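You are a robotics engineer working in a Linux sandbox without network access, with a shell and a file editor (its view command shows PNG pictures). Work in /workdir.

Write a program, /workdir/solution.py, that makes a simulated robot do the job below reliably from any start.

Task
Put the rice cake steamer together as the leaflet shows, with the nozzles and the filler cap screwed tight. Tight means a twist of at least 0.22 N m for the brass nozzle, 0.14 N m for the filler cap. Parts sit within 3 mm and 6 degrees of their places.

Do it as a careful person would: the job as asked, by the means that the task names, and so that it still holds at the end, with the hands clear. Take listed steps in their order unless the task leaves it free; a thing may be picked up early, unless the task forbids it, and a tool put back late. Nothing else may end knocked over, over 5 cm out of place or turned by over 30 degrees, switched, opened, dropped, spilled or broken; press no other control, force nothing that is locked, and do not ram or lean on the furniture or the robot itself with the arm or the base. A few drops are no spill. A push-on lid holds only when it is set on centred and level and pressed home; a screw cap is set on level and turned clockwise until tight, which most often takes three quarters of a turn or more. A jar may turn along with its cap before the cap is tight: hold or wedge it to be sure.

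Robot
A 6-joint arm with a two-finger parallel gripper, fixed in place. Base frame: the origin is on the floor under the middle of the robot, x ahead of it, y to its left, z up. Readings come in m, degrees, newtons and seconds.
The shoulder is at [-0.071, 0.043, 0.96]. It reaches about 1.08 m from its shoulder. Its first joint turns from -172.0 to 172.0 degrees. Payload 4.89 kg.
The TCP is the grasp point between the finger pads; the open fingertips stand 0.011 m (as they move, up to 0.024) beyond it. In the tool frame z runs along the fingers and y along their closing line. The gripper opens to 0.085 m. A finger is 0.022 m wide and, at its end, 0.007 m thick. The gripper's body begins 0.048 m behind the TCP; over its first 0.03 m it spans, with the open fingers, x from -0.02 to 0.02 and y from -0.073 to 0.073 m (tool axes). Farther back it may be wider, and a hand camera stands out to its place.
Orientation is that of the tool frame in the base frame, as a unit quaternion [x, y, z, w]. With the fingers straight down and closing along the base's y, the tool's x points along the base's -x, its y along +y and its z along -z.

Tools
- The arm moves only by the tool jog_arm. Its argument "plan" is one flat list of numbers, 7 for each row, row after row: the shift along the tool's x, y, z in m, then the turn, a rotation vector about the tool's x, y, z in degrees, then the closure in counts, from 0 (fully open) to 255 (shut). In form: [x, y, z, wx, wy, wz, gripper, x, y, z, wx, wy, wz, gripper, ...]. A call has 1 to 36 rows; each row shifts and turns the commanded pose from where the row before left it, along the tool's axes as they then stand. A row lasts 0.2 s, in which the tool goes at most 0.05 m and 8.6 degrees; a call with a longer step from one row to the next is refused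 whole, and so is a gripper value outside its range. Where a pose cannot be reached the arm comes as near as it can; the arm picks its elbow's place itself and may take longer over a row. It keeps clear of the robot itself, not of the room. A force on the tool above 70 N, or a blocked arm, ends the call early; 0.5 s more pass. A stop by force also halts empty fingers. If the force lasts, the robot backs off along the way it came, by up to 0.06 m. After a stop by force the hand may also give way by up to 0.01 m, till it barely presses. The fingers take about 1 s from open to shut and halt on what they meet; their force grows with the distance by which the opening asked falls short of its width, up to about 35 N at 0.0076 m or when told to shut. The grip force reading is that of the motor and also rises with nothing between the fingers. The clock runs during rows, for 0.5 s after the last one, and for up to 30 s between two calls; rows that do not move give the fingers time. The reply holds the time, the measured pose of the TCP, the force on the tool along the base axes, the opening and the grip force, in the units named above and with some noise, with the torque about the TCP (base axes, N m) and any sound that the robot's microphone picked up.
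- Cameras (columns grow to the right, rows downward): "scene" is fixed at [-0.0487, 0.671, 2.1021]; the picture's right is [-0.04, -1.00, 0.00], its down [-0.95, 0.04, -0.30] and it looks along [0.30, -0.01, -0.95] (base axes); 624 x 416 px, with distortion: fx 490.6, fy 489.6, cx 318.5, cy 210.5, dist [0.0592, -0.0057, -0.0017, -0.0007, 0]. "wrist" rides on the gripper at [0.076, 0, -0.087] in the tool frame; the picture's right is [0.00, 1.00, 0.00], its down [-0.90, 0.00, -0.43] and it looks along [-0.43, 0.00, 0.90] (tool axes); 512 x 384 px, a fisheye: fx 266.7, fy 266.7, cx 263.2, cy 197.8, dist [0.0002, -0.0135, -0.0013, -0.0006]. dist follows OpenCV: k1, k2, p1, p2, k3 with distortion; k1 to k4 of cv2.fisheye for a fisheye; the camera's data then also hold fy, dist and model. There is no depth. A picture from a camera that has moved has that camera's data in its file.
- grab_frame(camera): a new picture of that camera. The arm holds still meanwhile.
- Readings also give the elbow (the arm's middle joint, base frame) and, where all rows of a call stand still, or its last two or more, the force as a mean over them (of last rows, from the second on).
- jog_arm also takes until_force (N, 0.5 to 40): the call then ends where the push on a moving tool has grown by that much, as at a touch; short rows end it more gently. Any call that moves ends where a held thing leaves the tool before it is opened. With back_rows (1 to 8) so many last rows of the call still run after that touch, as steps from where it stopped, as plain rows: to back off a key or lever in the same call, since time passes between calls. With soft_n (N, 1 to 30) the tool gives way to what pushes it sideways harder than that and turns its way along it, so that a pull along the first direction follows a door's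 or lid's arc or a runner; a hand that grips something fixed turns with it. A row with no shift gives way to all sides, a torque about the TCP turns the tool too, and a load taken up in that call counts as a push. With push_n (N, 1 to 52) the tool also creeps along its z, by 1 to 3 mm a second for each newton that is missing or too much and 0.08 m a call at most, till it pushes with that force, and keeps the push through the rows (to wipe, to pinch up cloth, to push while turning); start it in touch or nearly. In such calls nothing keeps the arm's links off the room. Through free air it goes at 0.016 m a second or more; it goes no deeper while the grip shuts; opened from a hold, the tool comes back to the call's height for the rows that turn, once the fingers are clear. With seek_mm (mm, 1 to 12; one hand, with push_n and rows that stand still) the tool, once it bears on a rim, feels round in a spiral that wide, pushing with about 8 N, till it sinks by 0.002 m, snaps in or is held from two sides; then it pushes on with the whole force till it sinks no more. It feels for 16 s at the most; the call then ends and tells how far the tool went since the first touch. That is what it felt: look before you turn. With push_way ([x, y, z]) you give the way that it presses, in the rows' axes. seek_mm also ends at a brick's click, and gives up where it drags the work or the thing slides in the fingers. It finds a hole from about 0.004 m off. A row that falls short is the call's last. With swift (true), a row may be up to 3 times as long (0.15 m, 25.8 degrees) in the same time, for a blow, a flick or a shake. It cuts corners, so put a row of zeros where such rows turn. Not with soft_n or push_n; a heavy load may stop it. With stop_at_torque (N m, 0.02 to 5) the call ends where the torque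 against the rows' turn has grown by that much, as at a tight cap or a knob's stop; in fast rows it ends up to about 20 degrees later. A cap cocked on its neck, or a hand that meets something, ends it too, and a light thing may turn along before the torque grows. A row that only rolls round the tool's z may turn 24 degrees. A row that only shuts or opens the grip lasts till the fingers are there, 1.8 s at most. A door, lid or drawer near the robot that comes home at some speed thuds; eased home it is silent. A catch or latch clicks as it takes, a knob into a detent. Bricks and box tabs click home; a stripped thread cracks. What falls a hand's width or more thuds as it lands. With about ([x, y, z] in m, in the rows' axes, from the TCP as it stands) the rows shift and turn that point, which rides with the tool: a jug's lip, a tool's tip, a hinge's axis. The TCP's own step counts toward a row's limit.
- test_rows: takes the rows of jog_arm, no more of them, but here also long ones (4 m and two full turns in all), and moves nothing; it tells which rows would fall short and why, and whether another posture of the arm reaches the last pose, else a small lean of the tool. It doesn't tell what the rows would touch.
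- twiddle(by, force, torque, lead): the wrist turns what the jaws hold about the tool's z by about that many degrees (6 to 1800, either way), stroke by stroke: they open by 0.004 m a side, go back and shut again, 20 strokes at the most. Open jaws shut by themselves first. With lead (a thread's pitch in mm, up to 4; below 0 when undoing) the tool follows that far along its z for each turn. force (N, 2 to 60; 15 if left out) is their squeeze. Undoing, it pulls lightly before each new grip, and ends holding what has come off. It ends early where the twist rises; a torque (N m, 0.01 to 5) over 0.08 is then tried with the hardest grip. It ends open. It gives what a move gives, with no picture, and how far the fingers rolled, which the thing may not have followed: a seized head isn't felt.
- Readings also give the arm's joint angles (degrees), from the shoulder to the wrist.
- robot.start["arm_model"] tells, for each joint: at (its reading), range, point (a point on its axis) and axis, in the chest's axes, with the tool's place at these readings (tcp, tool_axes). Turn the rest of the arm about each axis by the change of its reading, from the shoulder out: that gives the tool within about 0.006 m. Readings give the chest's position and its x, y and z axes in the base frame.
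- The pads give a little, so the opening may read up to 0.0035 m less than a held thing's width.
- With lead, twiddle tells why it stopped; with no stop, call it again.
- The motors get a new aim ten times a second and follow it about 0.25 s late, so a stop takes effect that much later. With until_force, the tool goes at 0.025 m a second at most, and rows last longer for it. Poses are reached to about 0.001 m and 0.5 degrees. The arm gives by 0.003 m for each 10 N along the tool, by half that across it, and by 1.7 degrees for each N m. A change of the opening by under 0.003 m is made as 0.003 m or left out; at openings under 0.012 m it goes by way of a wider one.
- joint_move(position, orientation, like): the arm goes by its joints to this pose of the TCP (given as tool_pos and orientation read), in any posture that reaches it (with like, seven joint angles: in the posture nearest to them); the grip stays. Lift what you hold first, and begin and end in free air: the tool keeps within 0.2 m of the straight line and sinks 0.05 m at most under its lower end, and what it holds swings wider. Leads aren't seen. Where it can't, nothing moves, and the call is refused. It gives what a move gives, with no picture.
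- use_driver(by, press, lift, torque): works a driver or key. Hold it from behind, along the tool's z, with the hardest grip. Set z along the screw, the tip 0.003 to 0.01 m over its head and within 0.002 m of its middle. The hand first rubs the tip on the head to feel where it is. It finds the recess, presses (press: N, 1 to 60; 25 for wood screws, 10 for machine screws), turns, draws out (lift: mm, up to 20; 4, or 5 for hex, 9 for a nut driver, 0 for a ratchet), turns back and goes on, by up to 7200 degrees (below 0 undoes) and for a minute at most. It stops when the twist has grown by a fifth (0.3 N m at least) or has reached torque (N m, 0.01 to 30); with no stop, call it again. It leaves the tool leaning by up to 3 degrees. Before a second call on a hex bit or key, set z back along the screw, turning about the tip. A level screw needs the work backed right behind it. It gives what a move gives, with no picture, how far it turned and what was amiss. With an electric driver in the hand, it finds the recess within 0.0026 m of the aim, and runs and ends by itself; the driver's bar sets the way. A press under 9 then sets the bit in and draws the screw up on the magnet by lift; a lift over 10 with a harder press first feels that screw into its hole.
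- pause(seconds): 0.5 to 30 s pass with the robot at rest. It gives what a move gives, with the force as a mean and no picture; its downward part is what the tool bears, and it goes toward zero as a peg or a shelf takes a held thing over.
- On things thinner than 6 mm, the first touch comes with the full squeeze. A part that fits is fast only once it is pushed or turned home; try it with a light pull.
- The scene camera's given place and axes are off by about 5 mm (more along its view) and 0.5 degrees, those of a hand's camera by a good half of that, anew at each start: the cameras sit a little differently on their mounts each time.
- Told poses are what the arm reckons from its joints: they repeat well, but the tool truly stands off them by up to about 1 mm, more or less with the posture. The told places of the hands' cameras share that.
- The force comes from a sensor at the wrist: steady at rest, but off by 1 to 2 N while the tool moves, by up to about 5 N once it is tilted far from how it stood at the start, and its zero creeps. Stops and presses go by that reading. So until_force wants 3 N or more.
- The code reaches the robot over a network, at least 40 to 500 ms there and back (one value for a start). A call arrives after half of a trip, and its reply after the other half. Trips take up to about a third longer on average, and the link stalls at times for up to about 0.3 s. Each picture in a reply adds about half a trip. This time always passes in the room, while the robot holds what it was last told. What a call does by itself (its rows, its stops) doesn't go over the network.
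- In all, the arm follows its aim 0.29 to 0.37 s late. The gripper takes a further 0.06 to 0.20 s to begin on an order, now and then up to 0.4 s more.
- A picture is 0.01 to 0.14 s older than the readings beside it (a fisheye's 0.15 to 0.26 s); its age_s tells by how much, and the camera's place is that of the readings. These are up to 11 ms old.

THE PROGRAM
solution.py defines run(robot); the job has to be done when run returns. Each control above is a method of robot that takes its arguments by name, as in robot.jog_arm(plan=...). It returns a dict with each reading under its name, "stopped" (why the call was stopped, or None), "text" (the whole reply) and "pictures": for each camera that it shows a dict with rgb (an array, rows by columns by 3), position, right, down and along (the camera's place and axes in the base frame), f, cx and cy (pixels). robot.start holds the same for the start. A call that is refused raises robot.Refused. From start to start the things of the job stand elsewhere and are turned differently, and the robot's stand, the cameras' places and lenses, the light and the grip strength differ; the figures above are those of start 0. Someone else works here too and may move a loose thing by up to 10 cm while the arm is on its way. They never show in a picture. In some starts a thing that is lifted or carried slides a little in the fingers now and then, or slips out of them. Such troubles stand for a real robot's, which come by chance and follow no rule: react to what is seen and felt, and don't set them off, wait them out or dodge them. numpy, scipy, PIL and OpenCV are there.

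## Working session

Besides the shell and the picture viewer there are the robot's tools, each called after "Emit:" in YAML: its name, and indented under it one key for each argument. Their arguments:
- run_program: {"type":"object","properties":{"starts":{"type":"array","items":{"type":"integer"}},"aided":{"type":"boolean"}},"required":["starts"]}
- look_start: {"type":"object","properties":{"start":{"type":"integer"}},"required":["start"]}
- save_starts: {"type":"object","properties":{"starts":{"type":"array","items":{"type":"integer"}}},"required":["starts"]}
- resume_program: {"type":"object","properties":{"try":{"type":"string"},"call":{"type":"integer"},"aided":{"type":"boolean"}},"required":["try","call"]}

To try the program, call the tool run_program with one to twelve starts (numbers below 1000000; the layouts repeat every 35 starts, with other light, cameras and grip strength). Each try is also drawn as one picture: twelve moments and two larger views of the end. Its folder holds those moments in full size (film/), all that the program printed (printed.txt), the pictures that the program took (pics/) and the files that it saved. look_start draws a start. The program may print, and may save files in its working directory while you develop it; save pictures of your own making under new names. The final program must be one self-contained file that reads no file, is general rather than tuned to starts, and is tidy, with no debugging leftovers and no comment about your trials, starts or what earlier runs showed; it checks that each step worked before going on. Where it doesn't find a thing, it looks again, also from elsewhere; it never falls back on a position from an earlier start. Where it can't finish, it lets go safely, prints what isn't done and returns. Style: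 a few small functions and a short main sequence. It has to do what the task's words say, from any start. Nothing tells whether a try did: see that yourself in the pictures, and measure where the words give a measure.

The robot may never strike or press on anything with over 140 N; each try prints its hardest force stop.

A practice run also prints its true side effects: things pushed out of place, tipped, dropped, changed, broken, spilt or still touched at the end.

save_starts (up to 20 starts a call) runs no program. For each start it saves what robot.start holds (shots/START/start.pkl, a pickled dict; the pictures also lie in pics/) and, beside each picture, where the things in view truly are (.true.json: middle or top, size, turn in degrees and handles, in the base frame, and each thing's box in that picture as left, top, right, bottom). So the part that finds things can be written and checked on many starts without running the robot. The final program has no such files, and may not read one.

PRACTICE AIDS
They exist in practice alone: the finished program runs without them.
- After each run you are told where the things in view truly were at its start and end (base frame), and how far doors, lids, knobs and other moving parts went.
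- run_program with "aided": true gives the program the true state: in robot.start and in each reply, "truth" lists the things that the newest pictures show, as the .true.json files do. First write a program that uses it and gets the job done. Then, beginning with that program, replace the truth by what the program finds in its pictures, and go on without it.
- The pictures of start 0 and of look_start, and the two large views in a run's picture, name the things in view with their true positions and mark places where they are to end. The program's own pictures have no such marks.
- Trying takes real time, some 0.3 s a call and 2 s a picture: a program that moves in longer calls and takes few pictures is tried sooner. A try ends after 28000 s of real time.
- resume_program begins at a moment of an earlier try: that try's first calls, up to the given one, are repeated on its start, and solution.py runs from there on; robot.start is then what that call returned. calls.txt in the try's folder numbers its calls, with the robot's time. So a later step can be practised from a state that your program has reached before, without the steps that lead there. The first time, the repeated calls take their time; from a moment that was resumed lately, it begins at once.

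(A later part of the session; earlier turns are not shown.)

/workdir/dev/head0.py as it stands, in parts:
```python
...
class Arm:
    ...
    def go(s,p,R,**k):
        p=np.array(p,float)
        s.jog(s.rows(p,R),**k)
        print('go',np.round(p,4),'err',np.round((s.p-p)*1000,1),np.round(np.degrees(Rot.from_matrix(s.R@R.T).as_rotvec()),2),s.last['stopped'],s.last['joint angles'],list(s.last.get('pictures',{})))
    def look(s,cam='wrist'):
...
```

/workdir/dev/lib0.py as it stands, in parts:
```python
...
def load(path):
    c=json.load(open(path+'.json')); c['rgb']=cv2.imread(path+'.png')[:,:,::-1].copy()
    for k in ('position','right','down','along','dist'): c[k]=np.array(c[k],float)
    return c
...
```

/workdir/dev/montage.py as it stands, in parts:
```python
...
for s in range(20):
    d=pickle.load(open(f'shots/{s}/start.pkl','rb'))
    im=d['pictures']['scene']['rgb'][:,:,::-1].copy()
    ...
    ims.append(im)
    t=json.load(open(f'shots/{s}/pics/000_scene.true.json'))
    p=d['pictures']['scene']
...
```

View /workdir/dev/a.png

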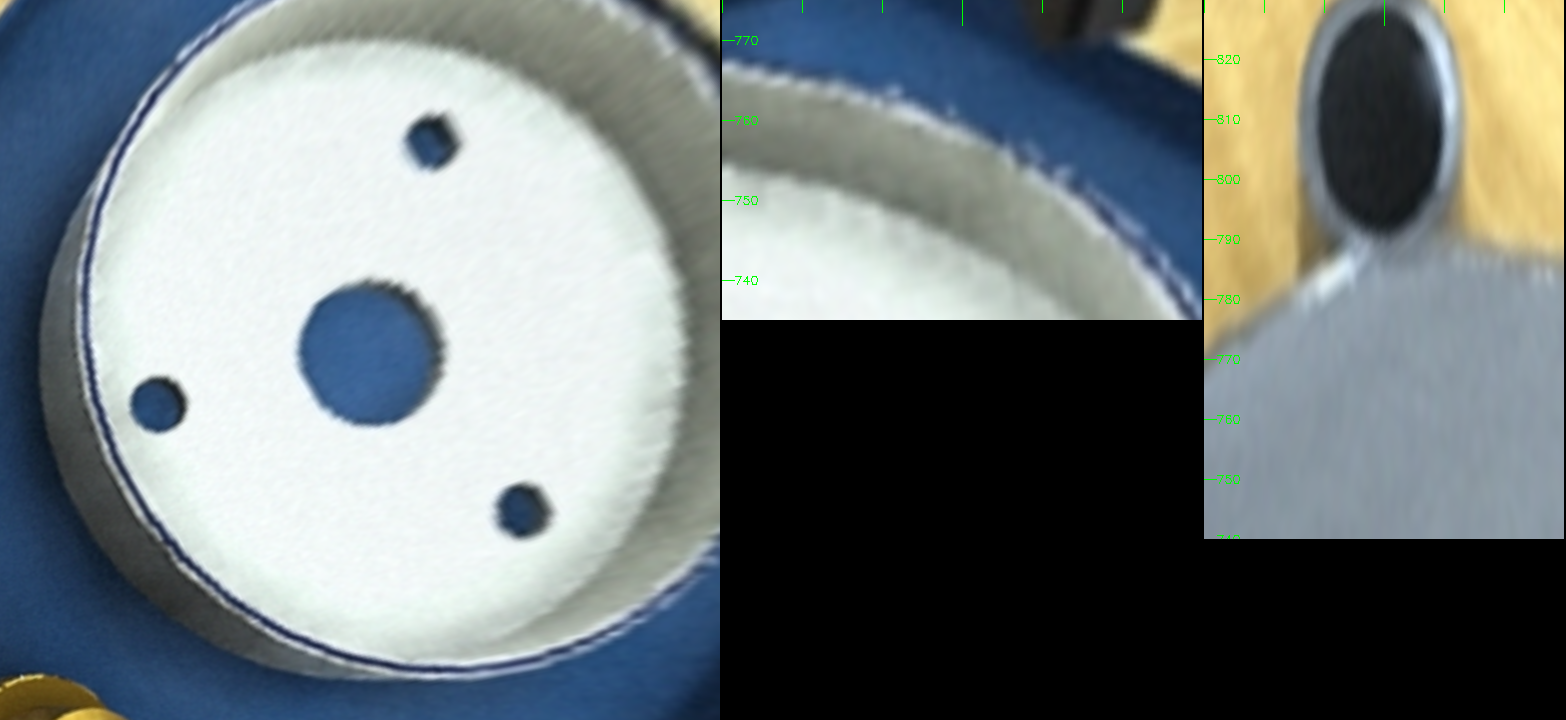

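View /workdir/dev/b.png

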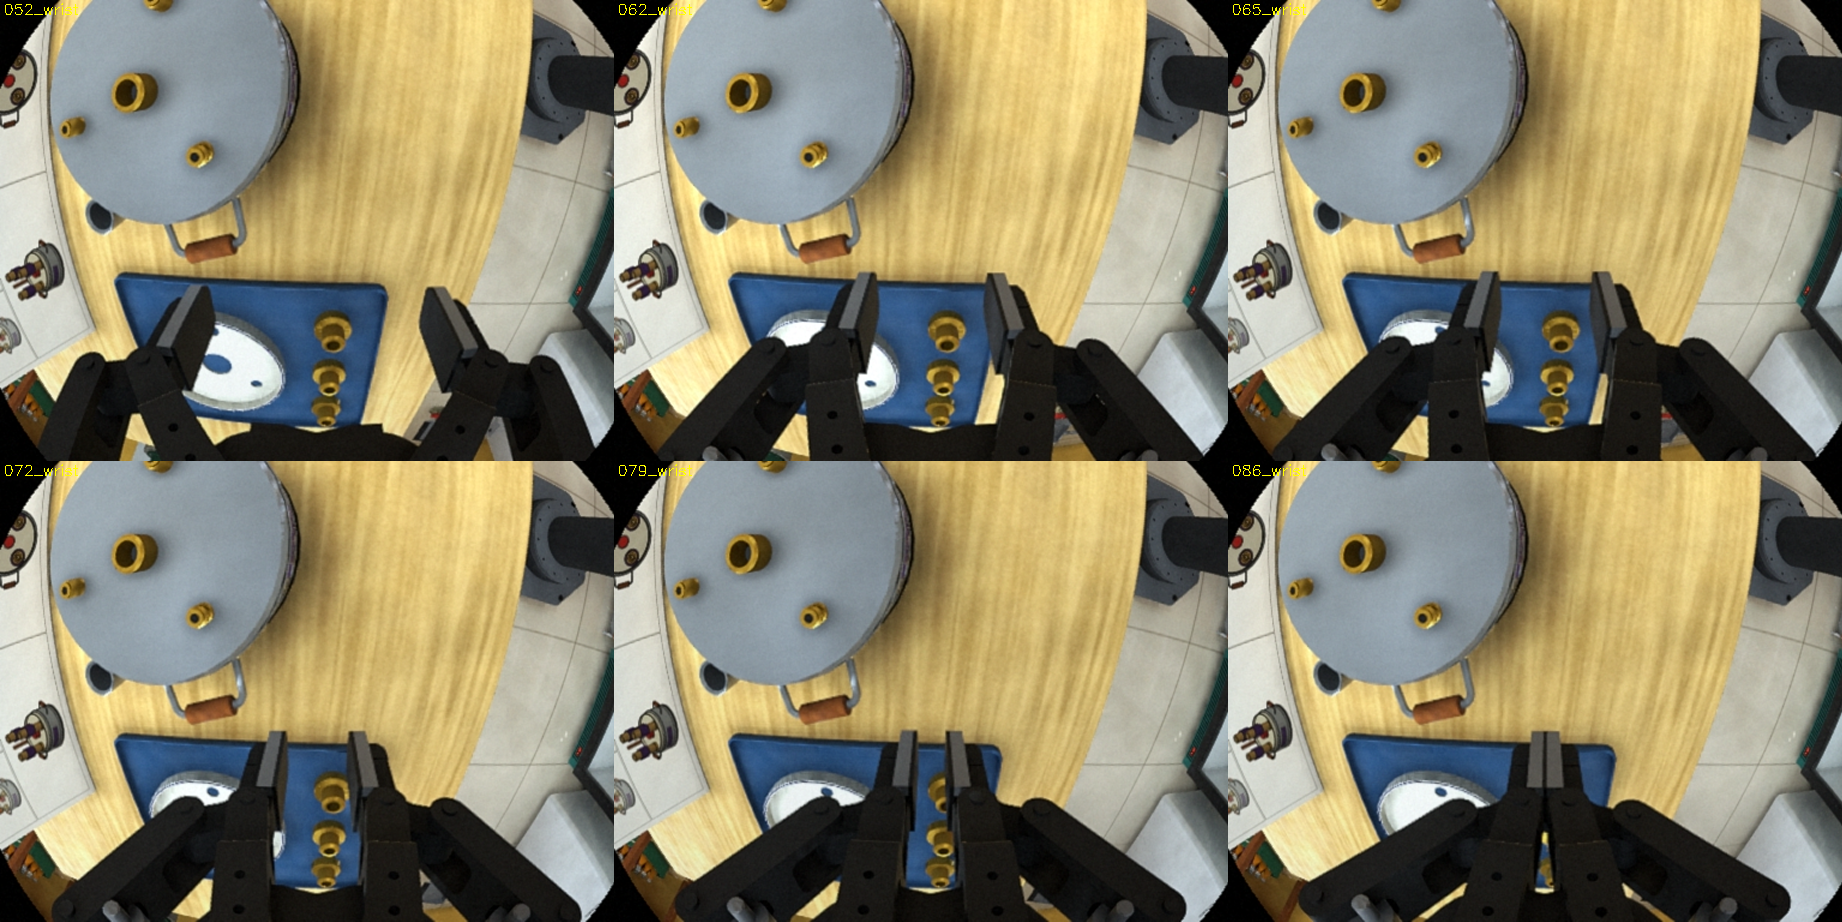

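```bash
cd /workdir; python3 - <<'E'
import sys;sys.path.insert(0,'dev')
from lib0 import *
import pickle,json
ims=[]
for s in range(20):
    d=pickle.load(open(f'shots/{s}/start.pkl','rb'));t=json.load(open(f'shots/{s}/pics/000_scene.true.json'))['things']
    im=d['pictures']['wrist']['rgb'][:,:,::-1].copy();cv2.putText(im,str(s),(5,25),0,0.9,(0,255,255),2);ims.append(cv2.resize(im,None,fx=0.7,fy=0.7,interpolation=cv2.INTER_AREA))
    out=[]
    for cam in ('scene','wrist'):
        c=d['pictures'][cam];hsv=cv2.cvtColor(c['rgb'].astype(np.float32)/255,cv2.COLOR_RGB2HSV)
        m=(hsv[...,0]>30)&(hsv[...,0]<60)&(hsv[...,1]>0.35)&(hsv[...,2]>0.45)
        out.append((np.median(c['rgb'][m],0).astype(int).tolist(),np.median(hsv[m],0).round(2).astype(float).round(2).tolist()))
    c=d['pictures']['wrist']
    print(s,out,c['cx'],c['cy'],c['dist'])
cv2.imwrite('dev/a.png',np.vstack([np.hstack(ims[i:i+5]) for i in range(0,20,5)]))
for s in range(20):
    t=json.load(open(f'shots/{s}/pics/000_scene.true.json'))['things']
    r={}
    for x in t: r.setdefault(x['name'][-6:],[]).append(round(float(np.hypot(x['centre'][0]-.06,x['centre'][1])),2))
    print(s,{k:max(v) for k,v in r.items()})
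E
```

```text
0 [([224, 178, 106], [36.69, 0.53, 0.88]), ([236, 210, 131], [44.54, 0.44, 0.93])] 263.2 197.8 [ 0.0002 -0.0135 -0.0013 -0.0006]
1 [([211, 167, 93], [37.95, 0.56, 0.83]), ([247, 203, 113], [40.0, 0.52, 0.97])] 263.2 197.8 [ 0.0002 -0.0135 -0.0013 -0.0006]
2 [([163, 137, 84], [40.0, 0.48, 0.64]), ([182, 152, 89], [40.61, 0.51, 0.71])] 263.2 197.8 [ 0.0002 -0.0135 -0.0013 -0.0006]
3 [([193, 144, 80], [35.41, 0.59, 0.76]), ([196, 151, 87], [37.24, 0.58, 0.77])] 263.2 197.8 [ 0.0002 -0.0135 -0.0013 -0.0006]
4 [([186, 149, 79], [39.62, 0.58, 0.73]), ([196, 163, 90], [41.5, 0.54, 0.77])] 263.2 197.8 [ 0.0002 -0.0135 -0.0013 -0.0006]
5 [([179, 153, 90], [42.65, 0.5, 0.7]), ([232, 191, 114], [39.63, 0.5, 0.91])] 263.2 197.8 [ 0.0002 -0.0135 -0.0013 -0.0006]
6 [([205, 173, 100], [41.54, 0.51, 0.8]), ([253, 226, 140], [45.77, 0.44, 0.99])] 263.2 197.8 [ 0.0002 -0.0135 -0.0013 -0.0006]
7 [([191, 156, 93], [38.57, 0.51, 0.75]), ([253, 216, 131], [41.9, 0.47, 0.99])] 263.2 197.8 [ 0.0002 -0.0135 -0.0013 -0.0006]
8 [([211, 168, 92], [38.5, 0.56, 0.83]), ([223, 177, 96], [38.4, 0.57, 0.87])] 263.2 197.8 [ 0.0002 -0.0135 -0.0013 -0.0006]
9 [([186, 145, 77], [37.64, 0.58, 0.73]), ([184, 140, 82], [35.9, 0.58, 0.72])] 263.2 197.8 [ 0.0002 -0.0135 -0.0013 -0.0006]
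10 [([202, 156, 81], [37.21, 0.6, 0.79]), ([226, 179, 97], [38.67, 0.55, 0.89])] 263.2 197.8 [ 0.0002 -0.0135 -0.0013 -0.0006]
11 [([241, 205, 128], [40.91, 0.46, 0.95]), ([253, 229, 147], [46.36, 0.41, 0.99])] 263.2 197.8 [ 0.0002 -0.0135 -0.0013 -0.0006]
12 [([217, 171, 113], [34.21, 0.52, 0.85]), ([198, 158, 89], [38.82, 0.56, 0.78])] 263.2 197.8 [ 0.0002 -0.0135 -0.0013 -0.0006]
13 [([173, 134, 76], [36.0, 0.56, 0.68]), ([218, 177, 103], [38.61, 0.52, 0.85])] 263.2 197.8 [ 0.0002 -0.0135 -0.0013 -0.0006]
14 [([166, 140, 77], [42.39, 0.53, 0.65]), ([253, 211, 115], [41.61, 0.54, 0.99])] 263.2 197.8 [ 0.0002 -0.0135 -0.0013 -0.0006]
15 [([198, 159, 90], [38.57, 0.54, 0.78]), ([234, 188, 105], [38.51, 0.54, 0.92])] 263.2 197.8 [ 0.0002 -0.0135 -0.0013 -0.0006]
16 [([185, 146, 80], [37.5, 0.57, 0.73]), ([218, 171, 93], [37.62, 0.57, 0.85])] 263.2 197.8 [ 0.0002 -0.0135 -0.0013 -0.0006]
17 [([167, 124, 65], [34.71, 0.61, 0.65]), ([190, 153, 85], [39.11, 0.55, 0.75])] 263.2 197.8 [ 0.0002 -0.0135 -0.0013 -0.0006]
18 [([198, 150, 83], [36.26, 0.59, 0.78]), ([210, 171, 94], [39.49, 0.54, 0.82])] 263.2 197.8 [ 0.0002 -0.0135 -0.0013 -0.0006]
19 [([173, 140, 84], [37.75, 0.51, 0.68]), ([192, 162, 98], [40.88, 0.49, 0.75])] 263.2 197.8 [ 0.0002 -0.0135 -0.0013 -0.0006]
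0 {'boiler': 0.87, 'p dish': 0.99, 'o tube': 0.77, 'sleeve': 0.68, ' stick': 0.85, 'nozzle': 0.92, 'er cap': 0.86}
1 {'boiler': 0.89, 'p dish': 1.0, 'o tube': 0.8, 'sleeve': 0.72, ' stick': 0.88, 'nozzle': 0.94, 'er cap': 0.88}
2 {'boiler': 0.77, 'p dish': 0.85, 'o tube': 0.81, 'sleeve': 0.71, ' stick': 0.87, 'nozzle': 0.75, 'er cap': 0.84}
3 {'boiler': 0.79, 'p dish': 0.94, 'o tube': 0.72, 'sleeve': 0.64, ' stick': 0.81, 'nozzle': 0.88, 'er cap': 0.81, 'e tray': 0.72}
4 {'boiler': 0.78, 'p dish': 0.9, 'o tube': 0.81, 'sleeve': 0.73, ' stick': 0.89, 'nozzle': 0.82, 'er cap': 0.87}
5 {'boiler': 0.85, 'p dish': 0.95, 'o tube': 0.84, 'sleeve': 0.75, ' stick': 0.93, 'nozzle': 0.87, 'er cap': 0.92}
6 {'boiler': 0.81, 'p dish': 0.95, 'o tube': 0.79, 'sleeve': 0.69, ' stick': 0.85, 'nozzle': 0.87, 'er cap': 0.84}
7 {'boiler': 0.87, 'p dish': 0.92, 'o tube': 0.84, 'sleeve': 0.77, ' stick': 0.95, 'nozzle': 0.83, 'er cap': 0.92}
8 {'boiler': 0.73, 'p dish': 0.84, 'o tube': 0.71, 'sleeve': 0.62, ' stick': 0.78, 'nozzle': 0.78, 'er cap': 0.76, 'e tray': 0.68}
9 {'boiler': 0.81, 'p dish': 0.96, 'o tube': 0.79, 'sleeve': 0.71, ' stick': 0.87, 'nozzle': 0.88, 'er cap': 0.86}
10 {'boiler': 0.84, 'p dish': 1.0, 'o tube': 0.86, 'sleeve': 0.77, ' stick': 0.94, 'nozzle': 0.91, 'er cap': 0.92}
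11 {'boiler': 0.8, 'p dish': 0.84, 'o tube': 0.75, 'sleeve': 0.68, ' stick': 0.84, 'nozzle': 0.79, 'er cap': 0.83}
12 {'boiler': 0.83, 'p dish': 0.96, 'o tube': 0.86, 'sleeve': 0.78, ' stick': 0.94, 'nozzle': 0.88, 'er cap': 0.92}
13 {'boiler': 0.81, 'p dish': 0.94, 'o tube': 0.81, 'sleeve': 0.71, ' stick': 0.88, 'nozzle': 0.87, 'er cap': 0.87}
14 {'boiler': 0.76, 'p dish': 0.91, 'o tube': 0.74, 'sleeve': 0.67, ' stick': 0.82, 'nozzle': 0.85, 'er cap': 0.81, 'e tray': 0.72}
15 {'boiler': 0.78, 'p dish': 0.92, 'o tube': 0.71, 'sleeve': 0.63, ' stick': 0.79, 'nozzle': 0.86, 'er cap': 0.78}
16 {'boiler': 0.91, 'p dish': 0.97, 'o tube': 0.86, 'sleeve': 0.78, ' stick': 0.94, 'nozzle': 0.9, 'er cap': 0.92}
17 {'boiler': 0.88, 'p dish': 0.96, 'o tube': 0.78, 'sleeve': 0.69, ' stick': 0.87, 'nozzle': 0.89, 'er cap': 0.86, 'h tray': 0.93}
18 {'boiler': 0.71, 'p dish': 0.83, 'o tube': 0.74, 'sleeve': 0.66, ' stick': 0.81, 'nozzle': 0.75, 'er cap': 0.79, 'h tray': 0.79}
19 {'boiler': 0.77, 'p dish': 0.92, 'o tube': 0.72, 'sleeve': 0.64, ' stick': 0.8, 'nozzle': 0.8, 'er cap': 0.79, 'h tray': 0.88}
```

View /workdir/dev/a.png

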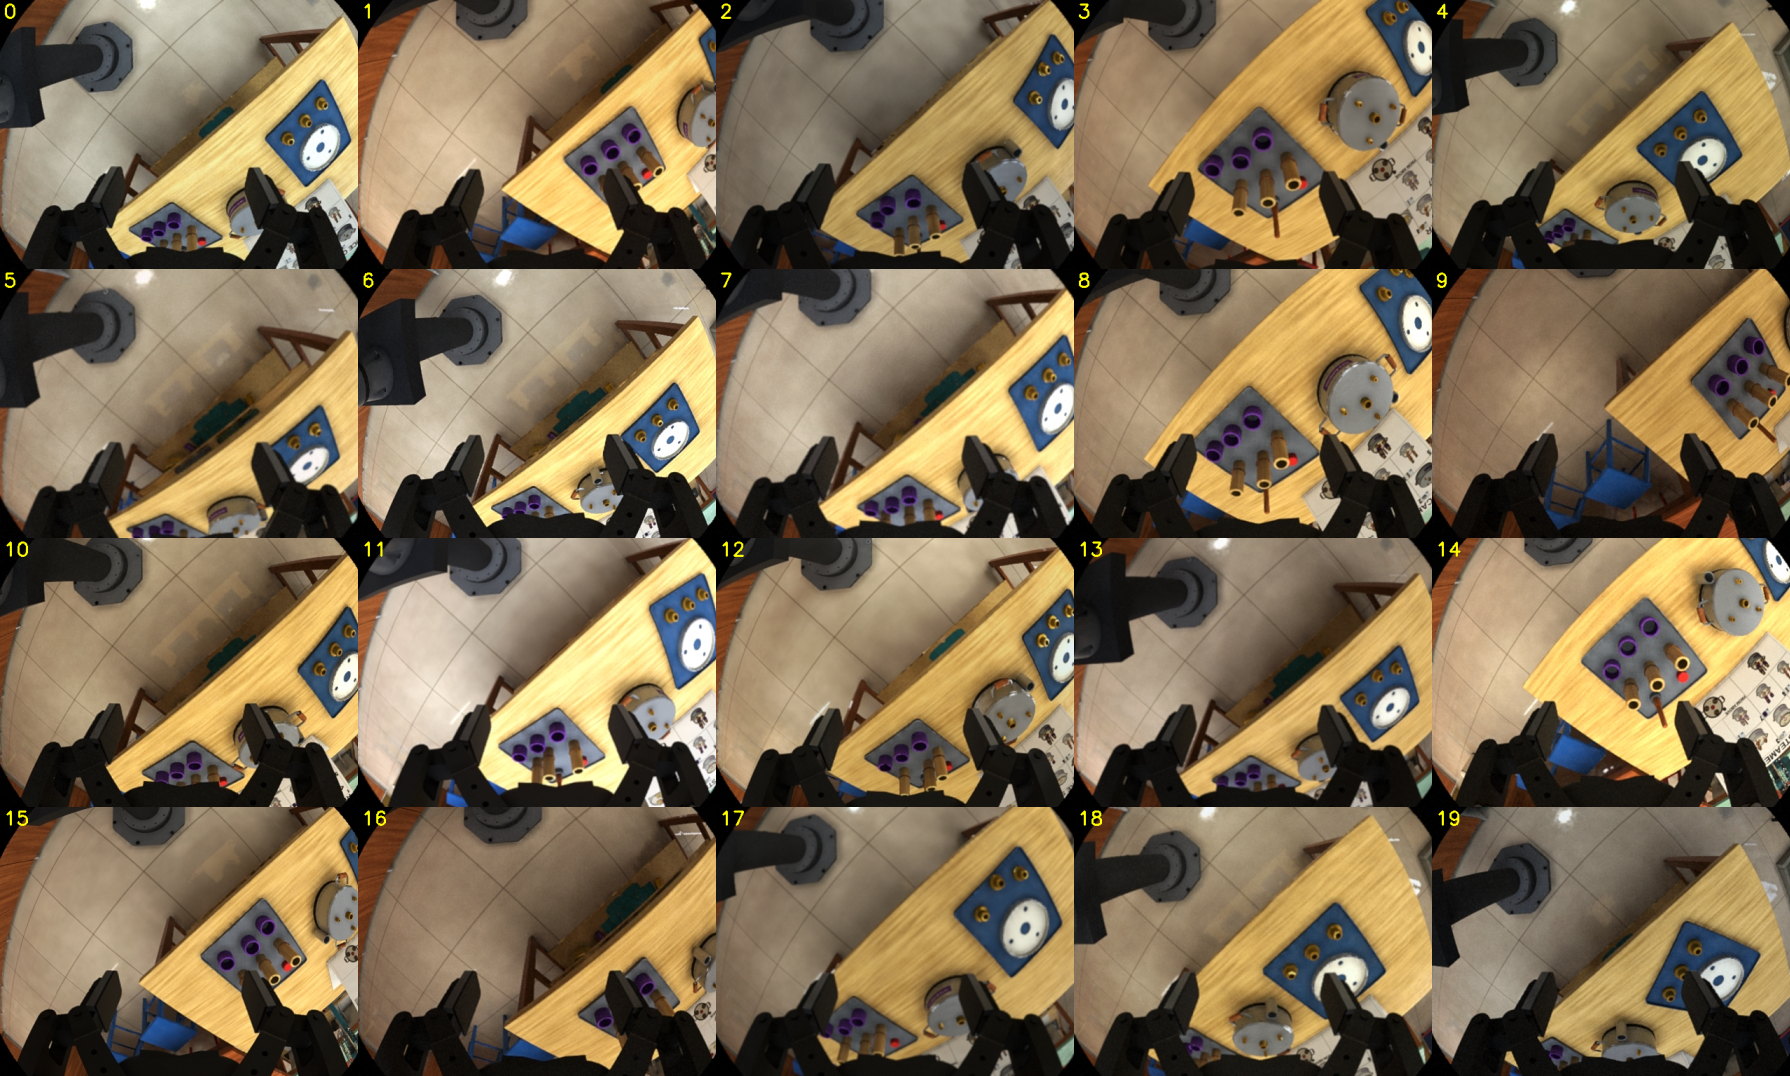

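```bash
cd /workdir; mkdir -p src; cat > src/10_shapes.py <<'E'
"""Puts the rice cake steamer together: dish, nozzles, filler cap, tubes, sleeves, push stick."""
from dataclasses import dataclass

import cv2
import numpy as np
from scipy.spatial.transform import Rotation

MM = 0.001
UP = np.array([0.0, 0.0, 1.0])


class Trouble(Exception):
    """A step cannot be finished."""


# ---------------------------------------------------------------- poses

def pose_of(position, axes=np.eye(3)):
    pose = np.eye(4)
    pose[:3, :3], pose[:3, 3] = axes, position
    return pose


def turn(degrees):
    return Rotation.from_rotvec(degrees, degrees=True).as_matrix()


def turn_of(axes):
    return Rotation.from_matrix(axes).as_rotvec(degrees=True)


def moved(pose, points):
    return np.asarray(points) @ pose[:3, :3].T + pose[:3, 3]


def shifted(pose, shift):
    return pose_of(pose[:3, 3] + shift, pose[:3, :3])


def polar(radius, degrees, z=0.0):
    a = np.radians(degrees)
    return np.stack(np.broadcast_arrays(radius * np.cos(a), radius * np.sin(a), z), -1)


def bearing(vector):
    return np.degrees(np.arctan2(vector[1], vector[0]))


def wrapped(degrees):
    return (degrees + 180.0) % 360.0 - 180.0


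def lean_of(pose):
    return np.degrees(np.arccos(np.clip(pose[2, 2], -1, 1)))


def apart(a, b):
    return float(np.hypot(*(a[:2, 3] - b[:2, 3])))


# ---------------------------------------------------------------- the parts (mm, from the foot's middle)

@dataclass
class Shape:
    """solids: upright pipes (x, y, foot, top, bore radius, radius, edges that show), with the edges
    b(ase), o(uter rim), i(nner rim), s(ides). colours: rings (height, radius, colour) that tell the part."""
    solids: list
    colours: list
    radius: float
    height: float


STUDS = polar(54.0, np.array([90.0, 210.0, 330.0]))
HOLDER = polar(102.0, 130.0)
SHAPES = {
    'boiler': Shape([(0, 0, 0, 76, 0, 84.5, 'o'), (0, 0, 78, 94, 7.4, 11, 'bos'), (0, 0, 94, 96, 7.4, 9, 'i'),
                     (*HOLDER[:2], 10, 64.5, 11, 14, 'i')]
                    + [(x, y, 78, 94, 2.5, 5.5, 'is') for x, y, _ in STUDS],
                    [(78, 32, 'grey'), (78, 74, 'grey'), (95, 9, 'brass'), (78, 105, 'wood')], 85, 96),
    'dish': Shape([(0, 0, 0, 3, 18, 44, 'i'), (0, 0, 0, 16, 77.5, 80.5, 'bo')]
                  + [(x, y, 0, 3, 6.75, 9, 'i') for x, y, _ in STUDS],
                  [(3, 25, 'white'), (3, 42, 'white'), (3, 12, 'blue')], 80.5, 16),
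    'nozzle': Shape([(0, 0, 0, 12, 6, 18, 'bos'), (0, 0, 12, 30, 6, 11, 'os'), (0, 0, 30, 32, 6.2, 9, 'i')],
                    [(12, 15, 'brass'), (31, 9, 'brass'), (32, 2, 'dark')], 18, 32),
    'cap': Shape([(0, 0, 0, 20.5, 0, 16, 'bos')], [(22, 4, 'red'), (22, 13, 'red')], 16, 22),
    'tube': Shape([(0, 0, 0, 36, 11.6, 17, 'bs'), (0, 0, 37, 39, 11.6, 20, 'o'), (0, 0, 40, 108, 11.6, 17, 'os'),
                   (0, 0, 108, 110, 11.6, 15, 'i')],
                  [(110, 14, 'wood'), (110, 3, 'dark'), (110, 8, 'dark')], 20, 110),
    'sleeve': Shape([(0, 0, 0, 39.5, 17.75, 22, 'bois')], [(40, 20, 'purple')], 22, 40),
    'stick': Shape([(0, 0, 0, 50, 0, 10, 's'), (0, 0, 54, 137, 0, 7, 'os')],
                   [(136, 4, 'brown'), (105, 4, 'brown'), (75, 4, 'brown'), (40, 7, 'brown')], 10, 138),
}
# hue from, hue to, least and most saturation, least and most brightness
COLOURS = {'red': (-14, 12, 0.6, 1, 0.3, 1), 'purple': (-105, -65, 0.35, 1, 0.08, 1),
           'blue': (-165, -130, 0.35, 1, 0.1, 1), 'brass': (30, 62, 0.6, 1, 0.2, 1),
           'wood': (28, 64, 0.2, 0.72, 0.4, 1), 'brown': (5, 31, 0.5, 1, 0.12, 1),
           'grey': (-180, 180, 0, 0.3, 0.25, 0.85), 'white': (-180, 180, 0, 0.25, 0.6, 1),
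           'dark': (-180, 180, 0, 1, 0, 0.36)}


@dataclass(eq=False)
class Thing:
    kind: str
    pose: np.ndarray

    @property
    def shape(self):
        return SHAPES[self.kind]

    @property
    def foot(self):
        return self.pose[:3, 3]

E
cat > src/20_vision.py <<'E'

# ---------------------------------------------------------------- seeing

def nudge(step):
    """The pose for a shift in mm and a turn in degrees."""
    return pose_of(step[:3] * MM, turn(step[3:]))


def finger_tip(opening):
    """How far the fingertips stand beyond the TCP."""
    return np.sqrt(0.05715 ** 2 - (opening / 2 - 0.0049) ** 2) - 0.0328


class View:
    """A picture with its camera's pose, and the hand if that shows in it."""

    def __init__(self, picture, mount=np.eye(4), tool=None, opening=0.0):
        self.lens, self.tool, self.opening = picture, tool, opening
        axes = np.array([picture['right'], picture['down'], picture['along']], float).T
        self.pose = pose_of(picture['position'], Rotation.from_matrix(axes).as_matrix()) @ mount
        rgb = np.asarray(picture['rgb'], np.float32) / 255
        self.image = cv2.GaussianBlur(np.sqrt(rgb + 0.03), (0, 0), 0.7)
        hue, saturation, value = cv2.split(cv2.cvtColor(cv2.GaussianBlur(rgb, (0, 0), 0.5), cv2.COLOR_RGB2HSV))
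        hue, value = wrapped(hue), np.minimum(value / np.percentile(value, 95), 1)
        self.colours = {name: ((hue >= h0) & (hue <= h1) & (saturation >= s0) & (saturation <= s1)
                               & (value >= v0) & (value <= v1)).astype(np.float32)
                        for name, (h0, h1, s0, s1, v0, v1) in COLOURS.items()}
        soft = cv2.GaussianBlur(self.image, (0, 0), 0.8)
        gx, gy = np.gradient(soft, axis=1), np.gradient(soft, axis=0)
        self.slopes = np.dstack([(gx * gx).sum(2), 2 * (gx * gy).sum(2), (gy * gy).sum(2)])

    def pixels(self, points, mount=np.eye(4)):
        x, y, z = np.moveaxis(moved(np.linalg.inv(self.pose @ mount), points), -1, 0)
        k = self.lens['dist']
        if self.lens['model'] == 'fisheye':
            r = np.hypot(x, y) + 1e-9
            t = np.arctan2(r, z)
            scale = np.where(t < 1.05, t * np.polyval([k[3], k[2], k[1], k[0], 1], t * t), 9.0) / r
            u, v = x * scale, y * scale
        else:
            a, b = x / z, y / z
            r2 = a * a + b * b
            scale = np.where((r2 < 2) & (z > 0), np.polyval([k[4], k[1], k[0], 1], r2), 9.0)
            u = a * scale + 2 * k[2] * a * b + k[3] * (r2 + 2 * a * a)
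            v = b * scale + k[2] * (r2 + 2 * b * b) + 2 * k[3] * a * b
        return np.stack([self.lens['f'] * u + self.lens['cx'], self.lens['fy'] * v + self.lens['cy']], -1)

    def shows(self, points, others=()):
        """Which points lie in the picture, hidden neither by the hand nor by the other things."""
        pixels, eye = self.pixels(points), self.pose[:3, 3]
        free = np.all((pixels > 4) & (pixels < np.array(self.image.shape[1::-1]) - 5), -1)
        if self.tool is not None:
            free &= ~behind_hand(points, eye, self.tool, self.opening)
        for other in others:
            free &= ~behind(other, points, eye, -1.0)
        return free


def sample(image, pixels, how=cv2.INTER_LINEAR):
    return cv2.remap(image, pixels.astype(np.float32), None, how)


def slab(start, way, low, high):
    """The span of t for which start + t * way lies between low and high."""
    way = np.where(np.abs(way) < 1e-9, 1e-9, way)
    a, b = (low - start) / way, (high - start) / way
    return np.minimum(a, b), np.maximum(a, b)


def behind(thing, points, eye, shrink):
    """Which points a thing hides from the eye, its walls thinned by shrink mm."""
    inverse = np.linalg.inv(thing.pose)
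    start = moved(inverse, points) / MM
    way = moved(inverse, eye) / MM - start
    hidden = np.zeros(len(start), bool)
    for x, y, foot, top, bore, radius, _ in thing.shape.solids:
        t0, t1 = slab(start[:, 2], way[:, 2], foot + shrink, top - shrink)
        t0, t1 = np.maximum(t0, 0), np.minimum(t1, 1)
        p, d = start[:, :2] - (x, y), way[:, :2]
        nearest = np.clip(-(p * d).sum(1) / ((d * d).sum(1) + 1e-9), t0, t1)
        r0, r1, least = (np.linalg.norm(p + t[:, None] * d, axis=1) for t in (t0, t1, nearest))
        hidden |= (t0 < t1) & (least < radius - shrink) & (np.maximum(r0, r1) > bore + shrink)
    return hidden


def behind_hand(points, eye, tool, opening):
    inverse = np.linalg.inv(tool)
    start = moved(inverse, points) / MM
    way = moved(inverse, eye) / MM - start
    half, tip = opening / 2 / MM, finger_tip(opening) / MM
    boxes = [((-12.5, half - 1.5, tip - 40), (12.5, half + 9, tip + 1.5)),
             ((-10, half, tip - 45), (10, half + 16, tip - 12)),
             ((-21, half - 1, -90), (21, 75, tip - 41)), ((-40, 0, -60), (21, 45, -47))]
    hidden = np.zeros(len(start), bool)
    for side in (np.array([1, 1, 1]), np.array([1, -1, 1])):
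        for low, high in boxes:
            t0, t1 = slab(start * side, way * side, np.array(low), np.array(high))
            hidden |= np.maximum(t0.max(1), 0) < np.minimum(t1.min(1), 1)
    return hidden


def outline(view, thing, others=()):
    """The points of a thing's edges that show in a view (its own frame) and their normals in the picture."""
    eye = moved(np.linalg.inv(thing.pose), view.pose[:3, 3]) / MM
    points, ways = [], []
    for x, y, foot, top, bore, radius, edges in thing.shape.solids:
        for edge, z, r in (('b', foot, radius), ('o', top, radius), ('i', top, bore)):
            if edge in edges:
                angles = np.linspace(0, 360, int(np.clip(3 * r, 24, 90)), endpoint=False)
                points.append(polar(r, angles, z) + (x, y, 0))
                ways.append(polar(1.0, angles + 90))
        distance = np.hypot(eye[0] - x, eye[1] - y)
        if 's' in edges and distance > 1.2 * radius:
            heights = np.arange(foot + 2, top - 1, 2.0 / np.sin(np.arctan2(distance, abs(eye[2] - top))))
            for side in (-1, 1):
                angle = bearing(eye - (x, y, 0)) + side * np.degrees(np.arccos(radius / distance))
                points.append(polar(radius, angle, heights) + (x, y, 0))
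                ways.append(np.tile(UP, (len(heights), 1)))
    points, ways = np.vstack(points) * MM, np.vstack(ways) * 0.1 * MM
    placed = moved(thing.pose, points)
    free = view.shows(placed, others) & ~behind(thing, placed, view.pose[:3, 3], 0.15)
    along = view.pixels(moved(thing.pose, points + ways)) - view.pixels(placed)
    normals = along[:, ::-1] * (1, -1) / (np.linalg.norm(along, axis=1, keepdims=True) + 1e-12)
    return points[free], normals[free]


def find_edges(view, pixels, normals, reach):
    """How far along each normal the picture's edge lies (px), and how much that counts (0 to 1)."""
    steps = np.arange(-reach - 0.5, reach + 0.51, 0.125)
    lines = sample(view.image, pixels[:, None] + steps[:, None] * normals[:, None], cv2.INTER_CUBIC)
    slope = np.linalg.norm(lines[:, 8:] - lines[:, :-8], axis=2)
    peaks = np.zeros_like(slope)
    peaks[:, 1:-1] = slope[:, 1:-1] * (slope[:, 1:-1] >= np.maximum(slope[:, :-2], slope[:, 2:]))
    best = (peaks * np.exp(-0.5 * (steps[4:-4] / reach) ** 2)).argmax(1)
    return steps[4:-4][best], np.clip((peaks[np.arange(len(best)), best] - 0.008) / 0.03, 0, 1)


def best_guesses(view, thing, spread, frame, others, count=4):
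    """The steps (as for nudge, in frame) within about twice spread whose outline lies best on edges."""
    points, normals = outline(view, thing, others)
    if len(points) < 12:
        return []
    points, (nx, ny) = points[::1 + len(points) // 160], normals[::1 + len(points) // 160].T
    steps = np.random.default_rng(0).normal(size=(500 * np.count_nonzero(spread) - 500, 6)) * spread
    local = moved(np.linalg.inv(frame) @ thing.pose, points)
    tried = moved(frame, local @ turn(steps[:, 3:]).transpose(0, 2, 1) + steps[:, None, :3] * MM)
    slope = (sample(view.slopes, view.pixels(tried)) * np.c_[nx * nx, nx * ny, ny * ny]).sum(2)
    score = np.minimum(np.sqrt(np.abs(slope)), 0.04).mean(1)
    return [np.zeros(6)] + list(steps[np.argsort(-score)[:count]])


def refine(views, thing, step, spread, frame, others):
    """Fits the outline to the edges. step and spread: six figures for the thing, six for the camera's mount.
    Gives the step, the pose and the share of the outline that lies on an edge."""
    free = np.flatnonzero(spread)
    local = np.linalg.inv(frame) @ thing.pose

    def pose_at(s):
        return frame @ nudge(s[:6]) @ local

    for reach in (4.0, 2.5, 1.5, 1.5, 1.5):
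        rows, gaps, weights = [], [], []
        for view in views:
            points, normals = outline(view, Thing(thing.kind, pose_at(step)), others)
            if len(points) < 12:
                return step, pose_at(step), 0.0
            pixels, *near = (view.pixels(moved(pose_at(s), points), nudge(s[6:]))
                             for s in [step, *(step + 0.01 * np.eye(12)[free])])
            gap, weight = find_edges(view, pixels, normals, reach)
            rows.append(((np.array(near) - pixels) * normals).sum(2).T / 0.01)
            gaps.append(gap)
            weights.append(weight)
        rows, gaps, weights = np.vstack(rows), np.concatenate(gaps), np.concatenate(weights)
        change, prior = np.zeros(len(free)), 1 / spread[free] ** 2
        for _ in range(6):
            trust = weights / (1 + ((gaps - rows @ change) / (0.3 * reach)) ** 2)
            change = np.linalg.solve(rows.T * trust @ rows + np.diag(prior), rows.T * trust @ gaps - prior * step[free])
        step = step + change @ np.eye(12)[free]
    return step, pose_at(step), float(np.mean(np.minimum(2 * weights, 1) * (np.abs(gaps - rows @ change) < 0.9)))


def fit(view, thing, spread, others=(), frame=None):
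    """The pose near a thing's own that matches the view best, and how well (0 to 1).
    spread: how far off it may be along (mm) and about (degrees) the axes of frame."""
    frame = pose_of(thing.foot) if frame is None else frame
    spread = np.array(spread, float)
    fits = [refine([view], thing, np.r_[step, np.zeros(6)], np.r_[spread, np.zeros(6)], frame, others)[1:]
            for step in best_guesses(view, thing, spread, frame, others)]
    return max(fits, key=lambda f: f[1], default=(thing.pose, 0.0))


def spot(view, kind, middle, span, step, count):
    """The places within span of middle where the colours of an upright part show best, with their scores."""
    shape = SHAPES[kind]
    ticks = np.arange(-span, span, step)
    grid = np.stack(np.broadcast_arrays(ticks[None, :], ticks[:, None], 0.0), -1) + middle
    planes, score = {}, np.ones(grid.shape[:2], np.float32)
    for z, radius, colour in shape.colours:
        if z not in planes:
            planes[z] = view.pixels(grid + UP * z * MM)
        cells = int(np.ceil(radius * MM / step))
        ring = np.zeros((2 * cells + 1,) * 2, np.float32)
        spots = np.rint(polar(radius * MM / step, np.arange(0, 360, 5.0))[:, :2]).astype(int) + cells
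        np.add.at(ring, tuple(spots.T), 1 / len(spots))
        score *= cv2.filter2D(sample(view.colours[colour], planes[z]), -1, ring)
    score, found = cv2.GaussianBlur(score, (0, 0), 1.0), []
    for _ in range(count):
        row, column = np.unravel_index(score.argmax(), score.shape)
        found.append((grid[row, column], float(score[row, column])))
        cv2.circle(score, (int(column), int(row)), int(1.2 * shape.radius * MM / step), 0, -1)
    return found


def detect(view, kind, middle, span, others=(), count=5):
    """The upright parts of a kind that a view shows within span of middle, the best first."""
    found = []
    for place, score in spot(view, kind, middle, span, 1.5 * MM, count):
        if score > 0.12:
            starts = [Thing(kind, pose_of(place, turn(UP * yaw))) for yaw in TURNS.get(kind, [0])]
            spread = (3, 3, 0, 0, 0, 8 if kind in TURNS else 0)
            found.append(max((fit(view, start, spread, others) for start in starts), key=lambda f: f[1]) + (score,))
    return sorted(found, key=lambda f: -f[1])


TURNS = {'boiler': range(0, 360, 24), 'dish': range(0, 120, 24)}
E
cat > dev/t_detect.py <<'E'
import sys,glob,time,pickle,json;sys.path.insert(0,'dev')
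import lib0
exec(open('src/10_shapes.py').read()+open('src/20_vision.py').read())
np.set_printoptions(suppress=True,precision=1)
NAMES={'steamer boiler':'boiler','drip dish':'dish','bamboo tube':'tube','rattan sleeve':'sleeve','push stick':'stick','brass nozzle':'nozzle','filler cap':'cap'}
def toolof(c):
    A=np.array([c['right'],c['down'],c['along']]).T; s,k=0.4297,0.903
    B=np.array([[0,1,0],[-k,0,-s],[-s,0,k]]).T
    R=Rotation.from_matrix(A@B.T).as_matrix()
    return pose_of(c['position']-R@[0.0762,0,-0.0863],R)
def draw(view,things,im=None,s=2,others=()):
    if im is None: im=cv2.resize(view.lens['rgb'][:,:,::-1],None,fx=s,fy=s,interpolation=cv2.INTER_CUBIC)
    for t in things:
        p,n=outline(view,t,[o for o in list(things)+list(others) if o is not t])
        if len(p):
            for q in view.pixels(moved(t.pose,p)): cv2.circle(im,tuple(int(v) for v in np.rint(((q+.5)*s-.5)*16)),12,(0,255,0),-1,cv2.LINE_AA,4)
    return im
if __name__=='__main__':
    x=pickle.load(open('dev/mount0.pkl','rb'));mount=pose_of(x[:3]/1000,Rotation.from_rotvec(x[3:]/1000).as_matrix())
    T=[(NAMES[t['name']],np.array(t['centre'][:2])) for t in json.load(open('shots/0/pics/000_scene.true.json'))['things'] if t['name'] in NAMES]
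    ims=[]
    for k in sys.argv[1:]:
        c=lib0.load(f'runs/005_start0/pics/{k}_wrist');v=View(c,mount,toolof(c),0.085);th=[]
        for kind in SHAPES:
            t0=time.time()
            F=detect(v,kind,np.r_[v.pose[:2,3],0.74 if kind=='boiler' else 0.744],0.3,count=1 if kind in TURNS else 5)
            print(k,kind,'%.1fs'%(time.time()-t0),end=': ')
            for p,q,s in F:
                e=min((p[:2,3]-xy for kk,xy in T if kk==kind),key=np.linalg.norm)*1000
                print(e,'%.1f'%bearing(p[:,0]) if kind in TURNS else '','q%.2f s%.2f'%(q,s),end=' | ')
                if q>0.5: th.append(Thing(kind,p))
            print()
        ims.append(draw(v,th))
    cv2.imwrite('dev/a.png',np.vstack([np.hstack(ims[i:i+2]) for i in range(0,len(ims),2)]))
E
python3 dev/t_detect.py 081 071 117 096
```

```text
081 boiler 1.7s: [-1.6 -2.5] -26.3 q0.96 s0.52 | 
081 dish 0.5s: [ 0.5 -0.5] 103.6 q0.96 s0.98 | 
081 nozzle 0.4s: [ 0.9 -0.2]  q0.96 s0.43 | [ 0.9 -0.1]  q0.95 s0.17 | [ 8.1 -6.9]  q0.62 s0.27 | [ 5.5 -4.7]  q0.58 s0.35 | [267.4 -39.9]  q0.52 s0.16 | 
081 cap 0.1s: [-1.5 -1.1]  q0.97 s0.90 | [ 0.1 -1.4]  q0.90 s0.13 | [-14.   4.]  q0.54 s0.29 | 
081 tube 0.4s: [-0.6 -0.7]  q1.00 s0.89 | [-0.6 -0.3]  q0.86 s0.84 | [-0.5  0.1]  q0.79 s0.62 | [ 29.9 152.4]  q0.47 s0.51 | [-148.   264.3]  q0.28 s0.51 | 
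081 sleeve 0.3s: [-0.2  0.2]  q0.99 s0.98 | [-0.2 -0.4]  q0.96 s0.98 | [-0.3 -0.4]  q0.91 s0.98 | [-21.2  24.3]  q0.59 s0.76 | [-19.1  22.1]  q0.56 s0.85 | 
081 stick 0.0s: 
071 boiler 1.6s: [-1.3 -1.6] -26.2 q0.99 s0.40 | 
071 dish 0.5s: [0.7 0.4] 103.8 q0.96 s0.98 | 
071 nozzle 0.3s: [0.  0.8]  q0.99 s0.61 | [0.6 0.7]  q0.98 s0.40 | [247.4 -45.1]  q0.65 s0.14 | [14.4 -7.6]  q0.62 s0.30 | [11.  -5.2]  q0.60 s0.20 | 
071 cap 0.1s: [-0.7 -0.6]  q1.00 s0.94 | [-14.8   8.4]  q0.55 s0.24 | [  8.3 -10.9]  q0.00 s0.13 | 
071 tube 0.3s: [-64.8 123.1]  q0.40 s0.33 | [-160.5   71. ]  q0.32 s0.36 | [-211.   114.6]  q0.27 s0.33 | [-131.7  270.3]  q0.26 s0.43 | [-187.1  143.3]  q0.19 s0.34 | 
071 sleeve 0.0s: [18.3 57.3]  q0.47 s0.12 | [-11.2  32.6]  q0.00 s0.13 | 
071 stick 0.0s: 
117 boiler 1.7s: [-1.1 -1.8] -26.3 q0.92 s0.43 | 
117 dish 0.0s: 
117 nozzle 0.0s: 
117 cap 0.1s: [-0.1 -0.9]  q0.99 s0.92 | [ -3.6 -10. ]  q0.38 s0.14 | [-7.6 -9.1]  q0.35 s0.12 | 
117 tube 0.3s: [-0.2 -0.3]  q0.97 s0.92 | [-0.1 -0. ]  q0.95 s0.89 | [0.  0.2]  q0.95 s0.90 | [59.8 32.9]  q0.34 s0.58 | [36.7 59.5]  q0.29 s0.58 | 
117 sleeve 0.3s: [ 0.5 -0.1]  q0.99 s0.94 | [ 0.5 -0. ]  q0.98 s0.97 | [0.4 0.3]  q0.96 s0.97 | [-38.9   8. ]  q0.43 s0.38 | [ 20.7 -28.3]  q0.39 s0.38 | 
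117 stick 0.1s: [-1.7 -0.5]  q0.91 s0.80 | [-10.2  -3.8]  q0.56 s0.41 | 
096 boiler 0.0s: 
096 dish 0.4s: [0.6 0.2] -16.2 q0.96 s0.99 | 
096 nozzle 0.3s: [0.6 0.4]  q0.99 s0.68 | [0.6 0.5]  q0.97 s0.43 | [-0.2  0.5]  q0.96 s0.46 | [-18.7  24.7]  q0.50 s0.31 | [11.8 -3.7]  q0.50 s0.33 | 
096 cap 0.0s: 
096 tube 0.3s: [-463.6  341.5]  q0.44 s0.28 | [-370.4  304.5]  q0.41 s0.28 | [-433.5  336.7]  q0.36 s0.29 | [-266.2  301.9]  q0.32 s0.29 | [-339.3  303.1]  q0.22 s0.29 | 
096 sleeve 0.3s: [ 24.4 594.1]  q0.70 s0.26 | [-25.1 534.9]  q0.67 s0.27 | [  7.4 569.8]  q0.64 s0.33 | [-20.6 570.4]  q0.38 s0.28 | [ -3.8 591.1]  q0.35 s0.44 | 
096 stick 0.0s: 
```

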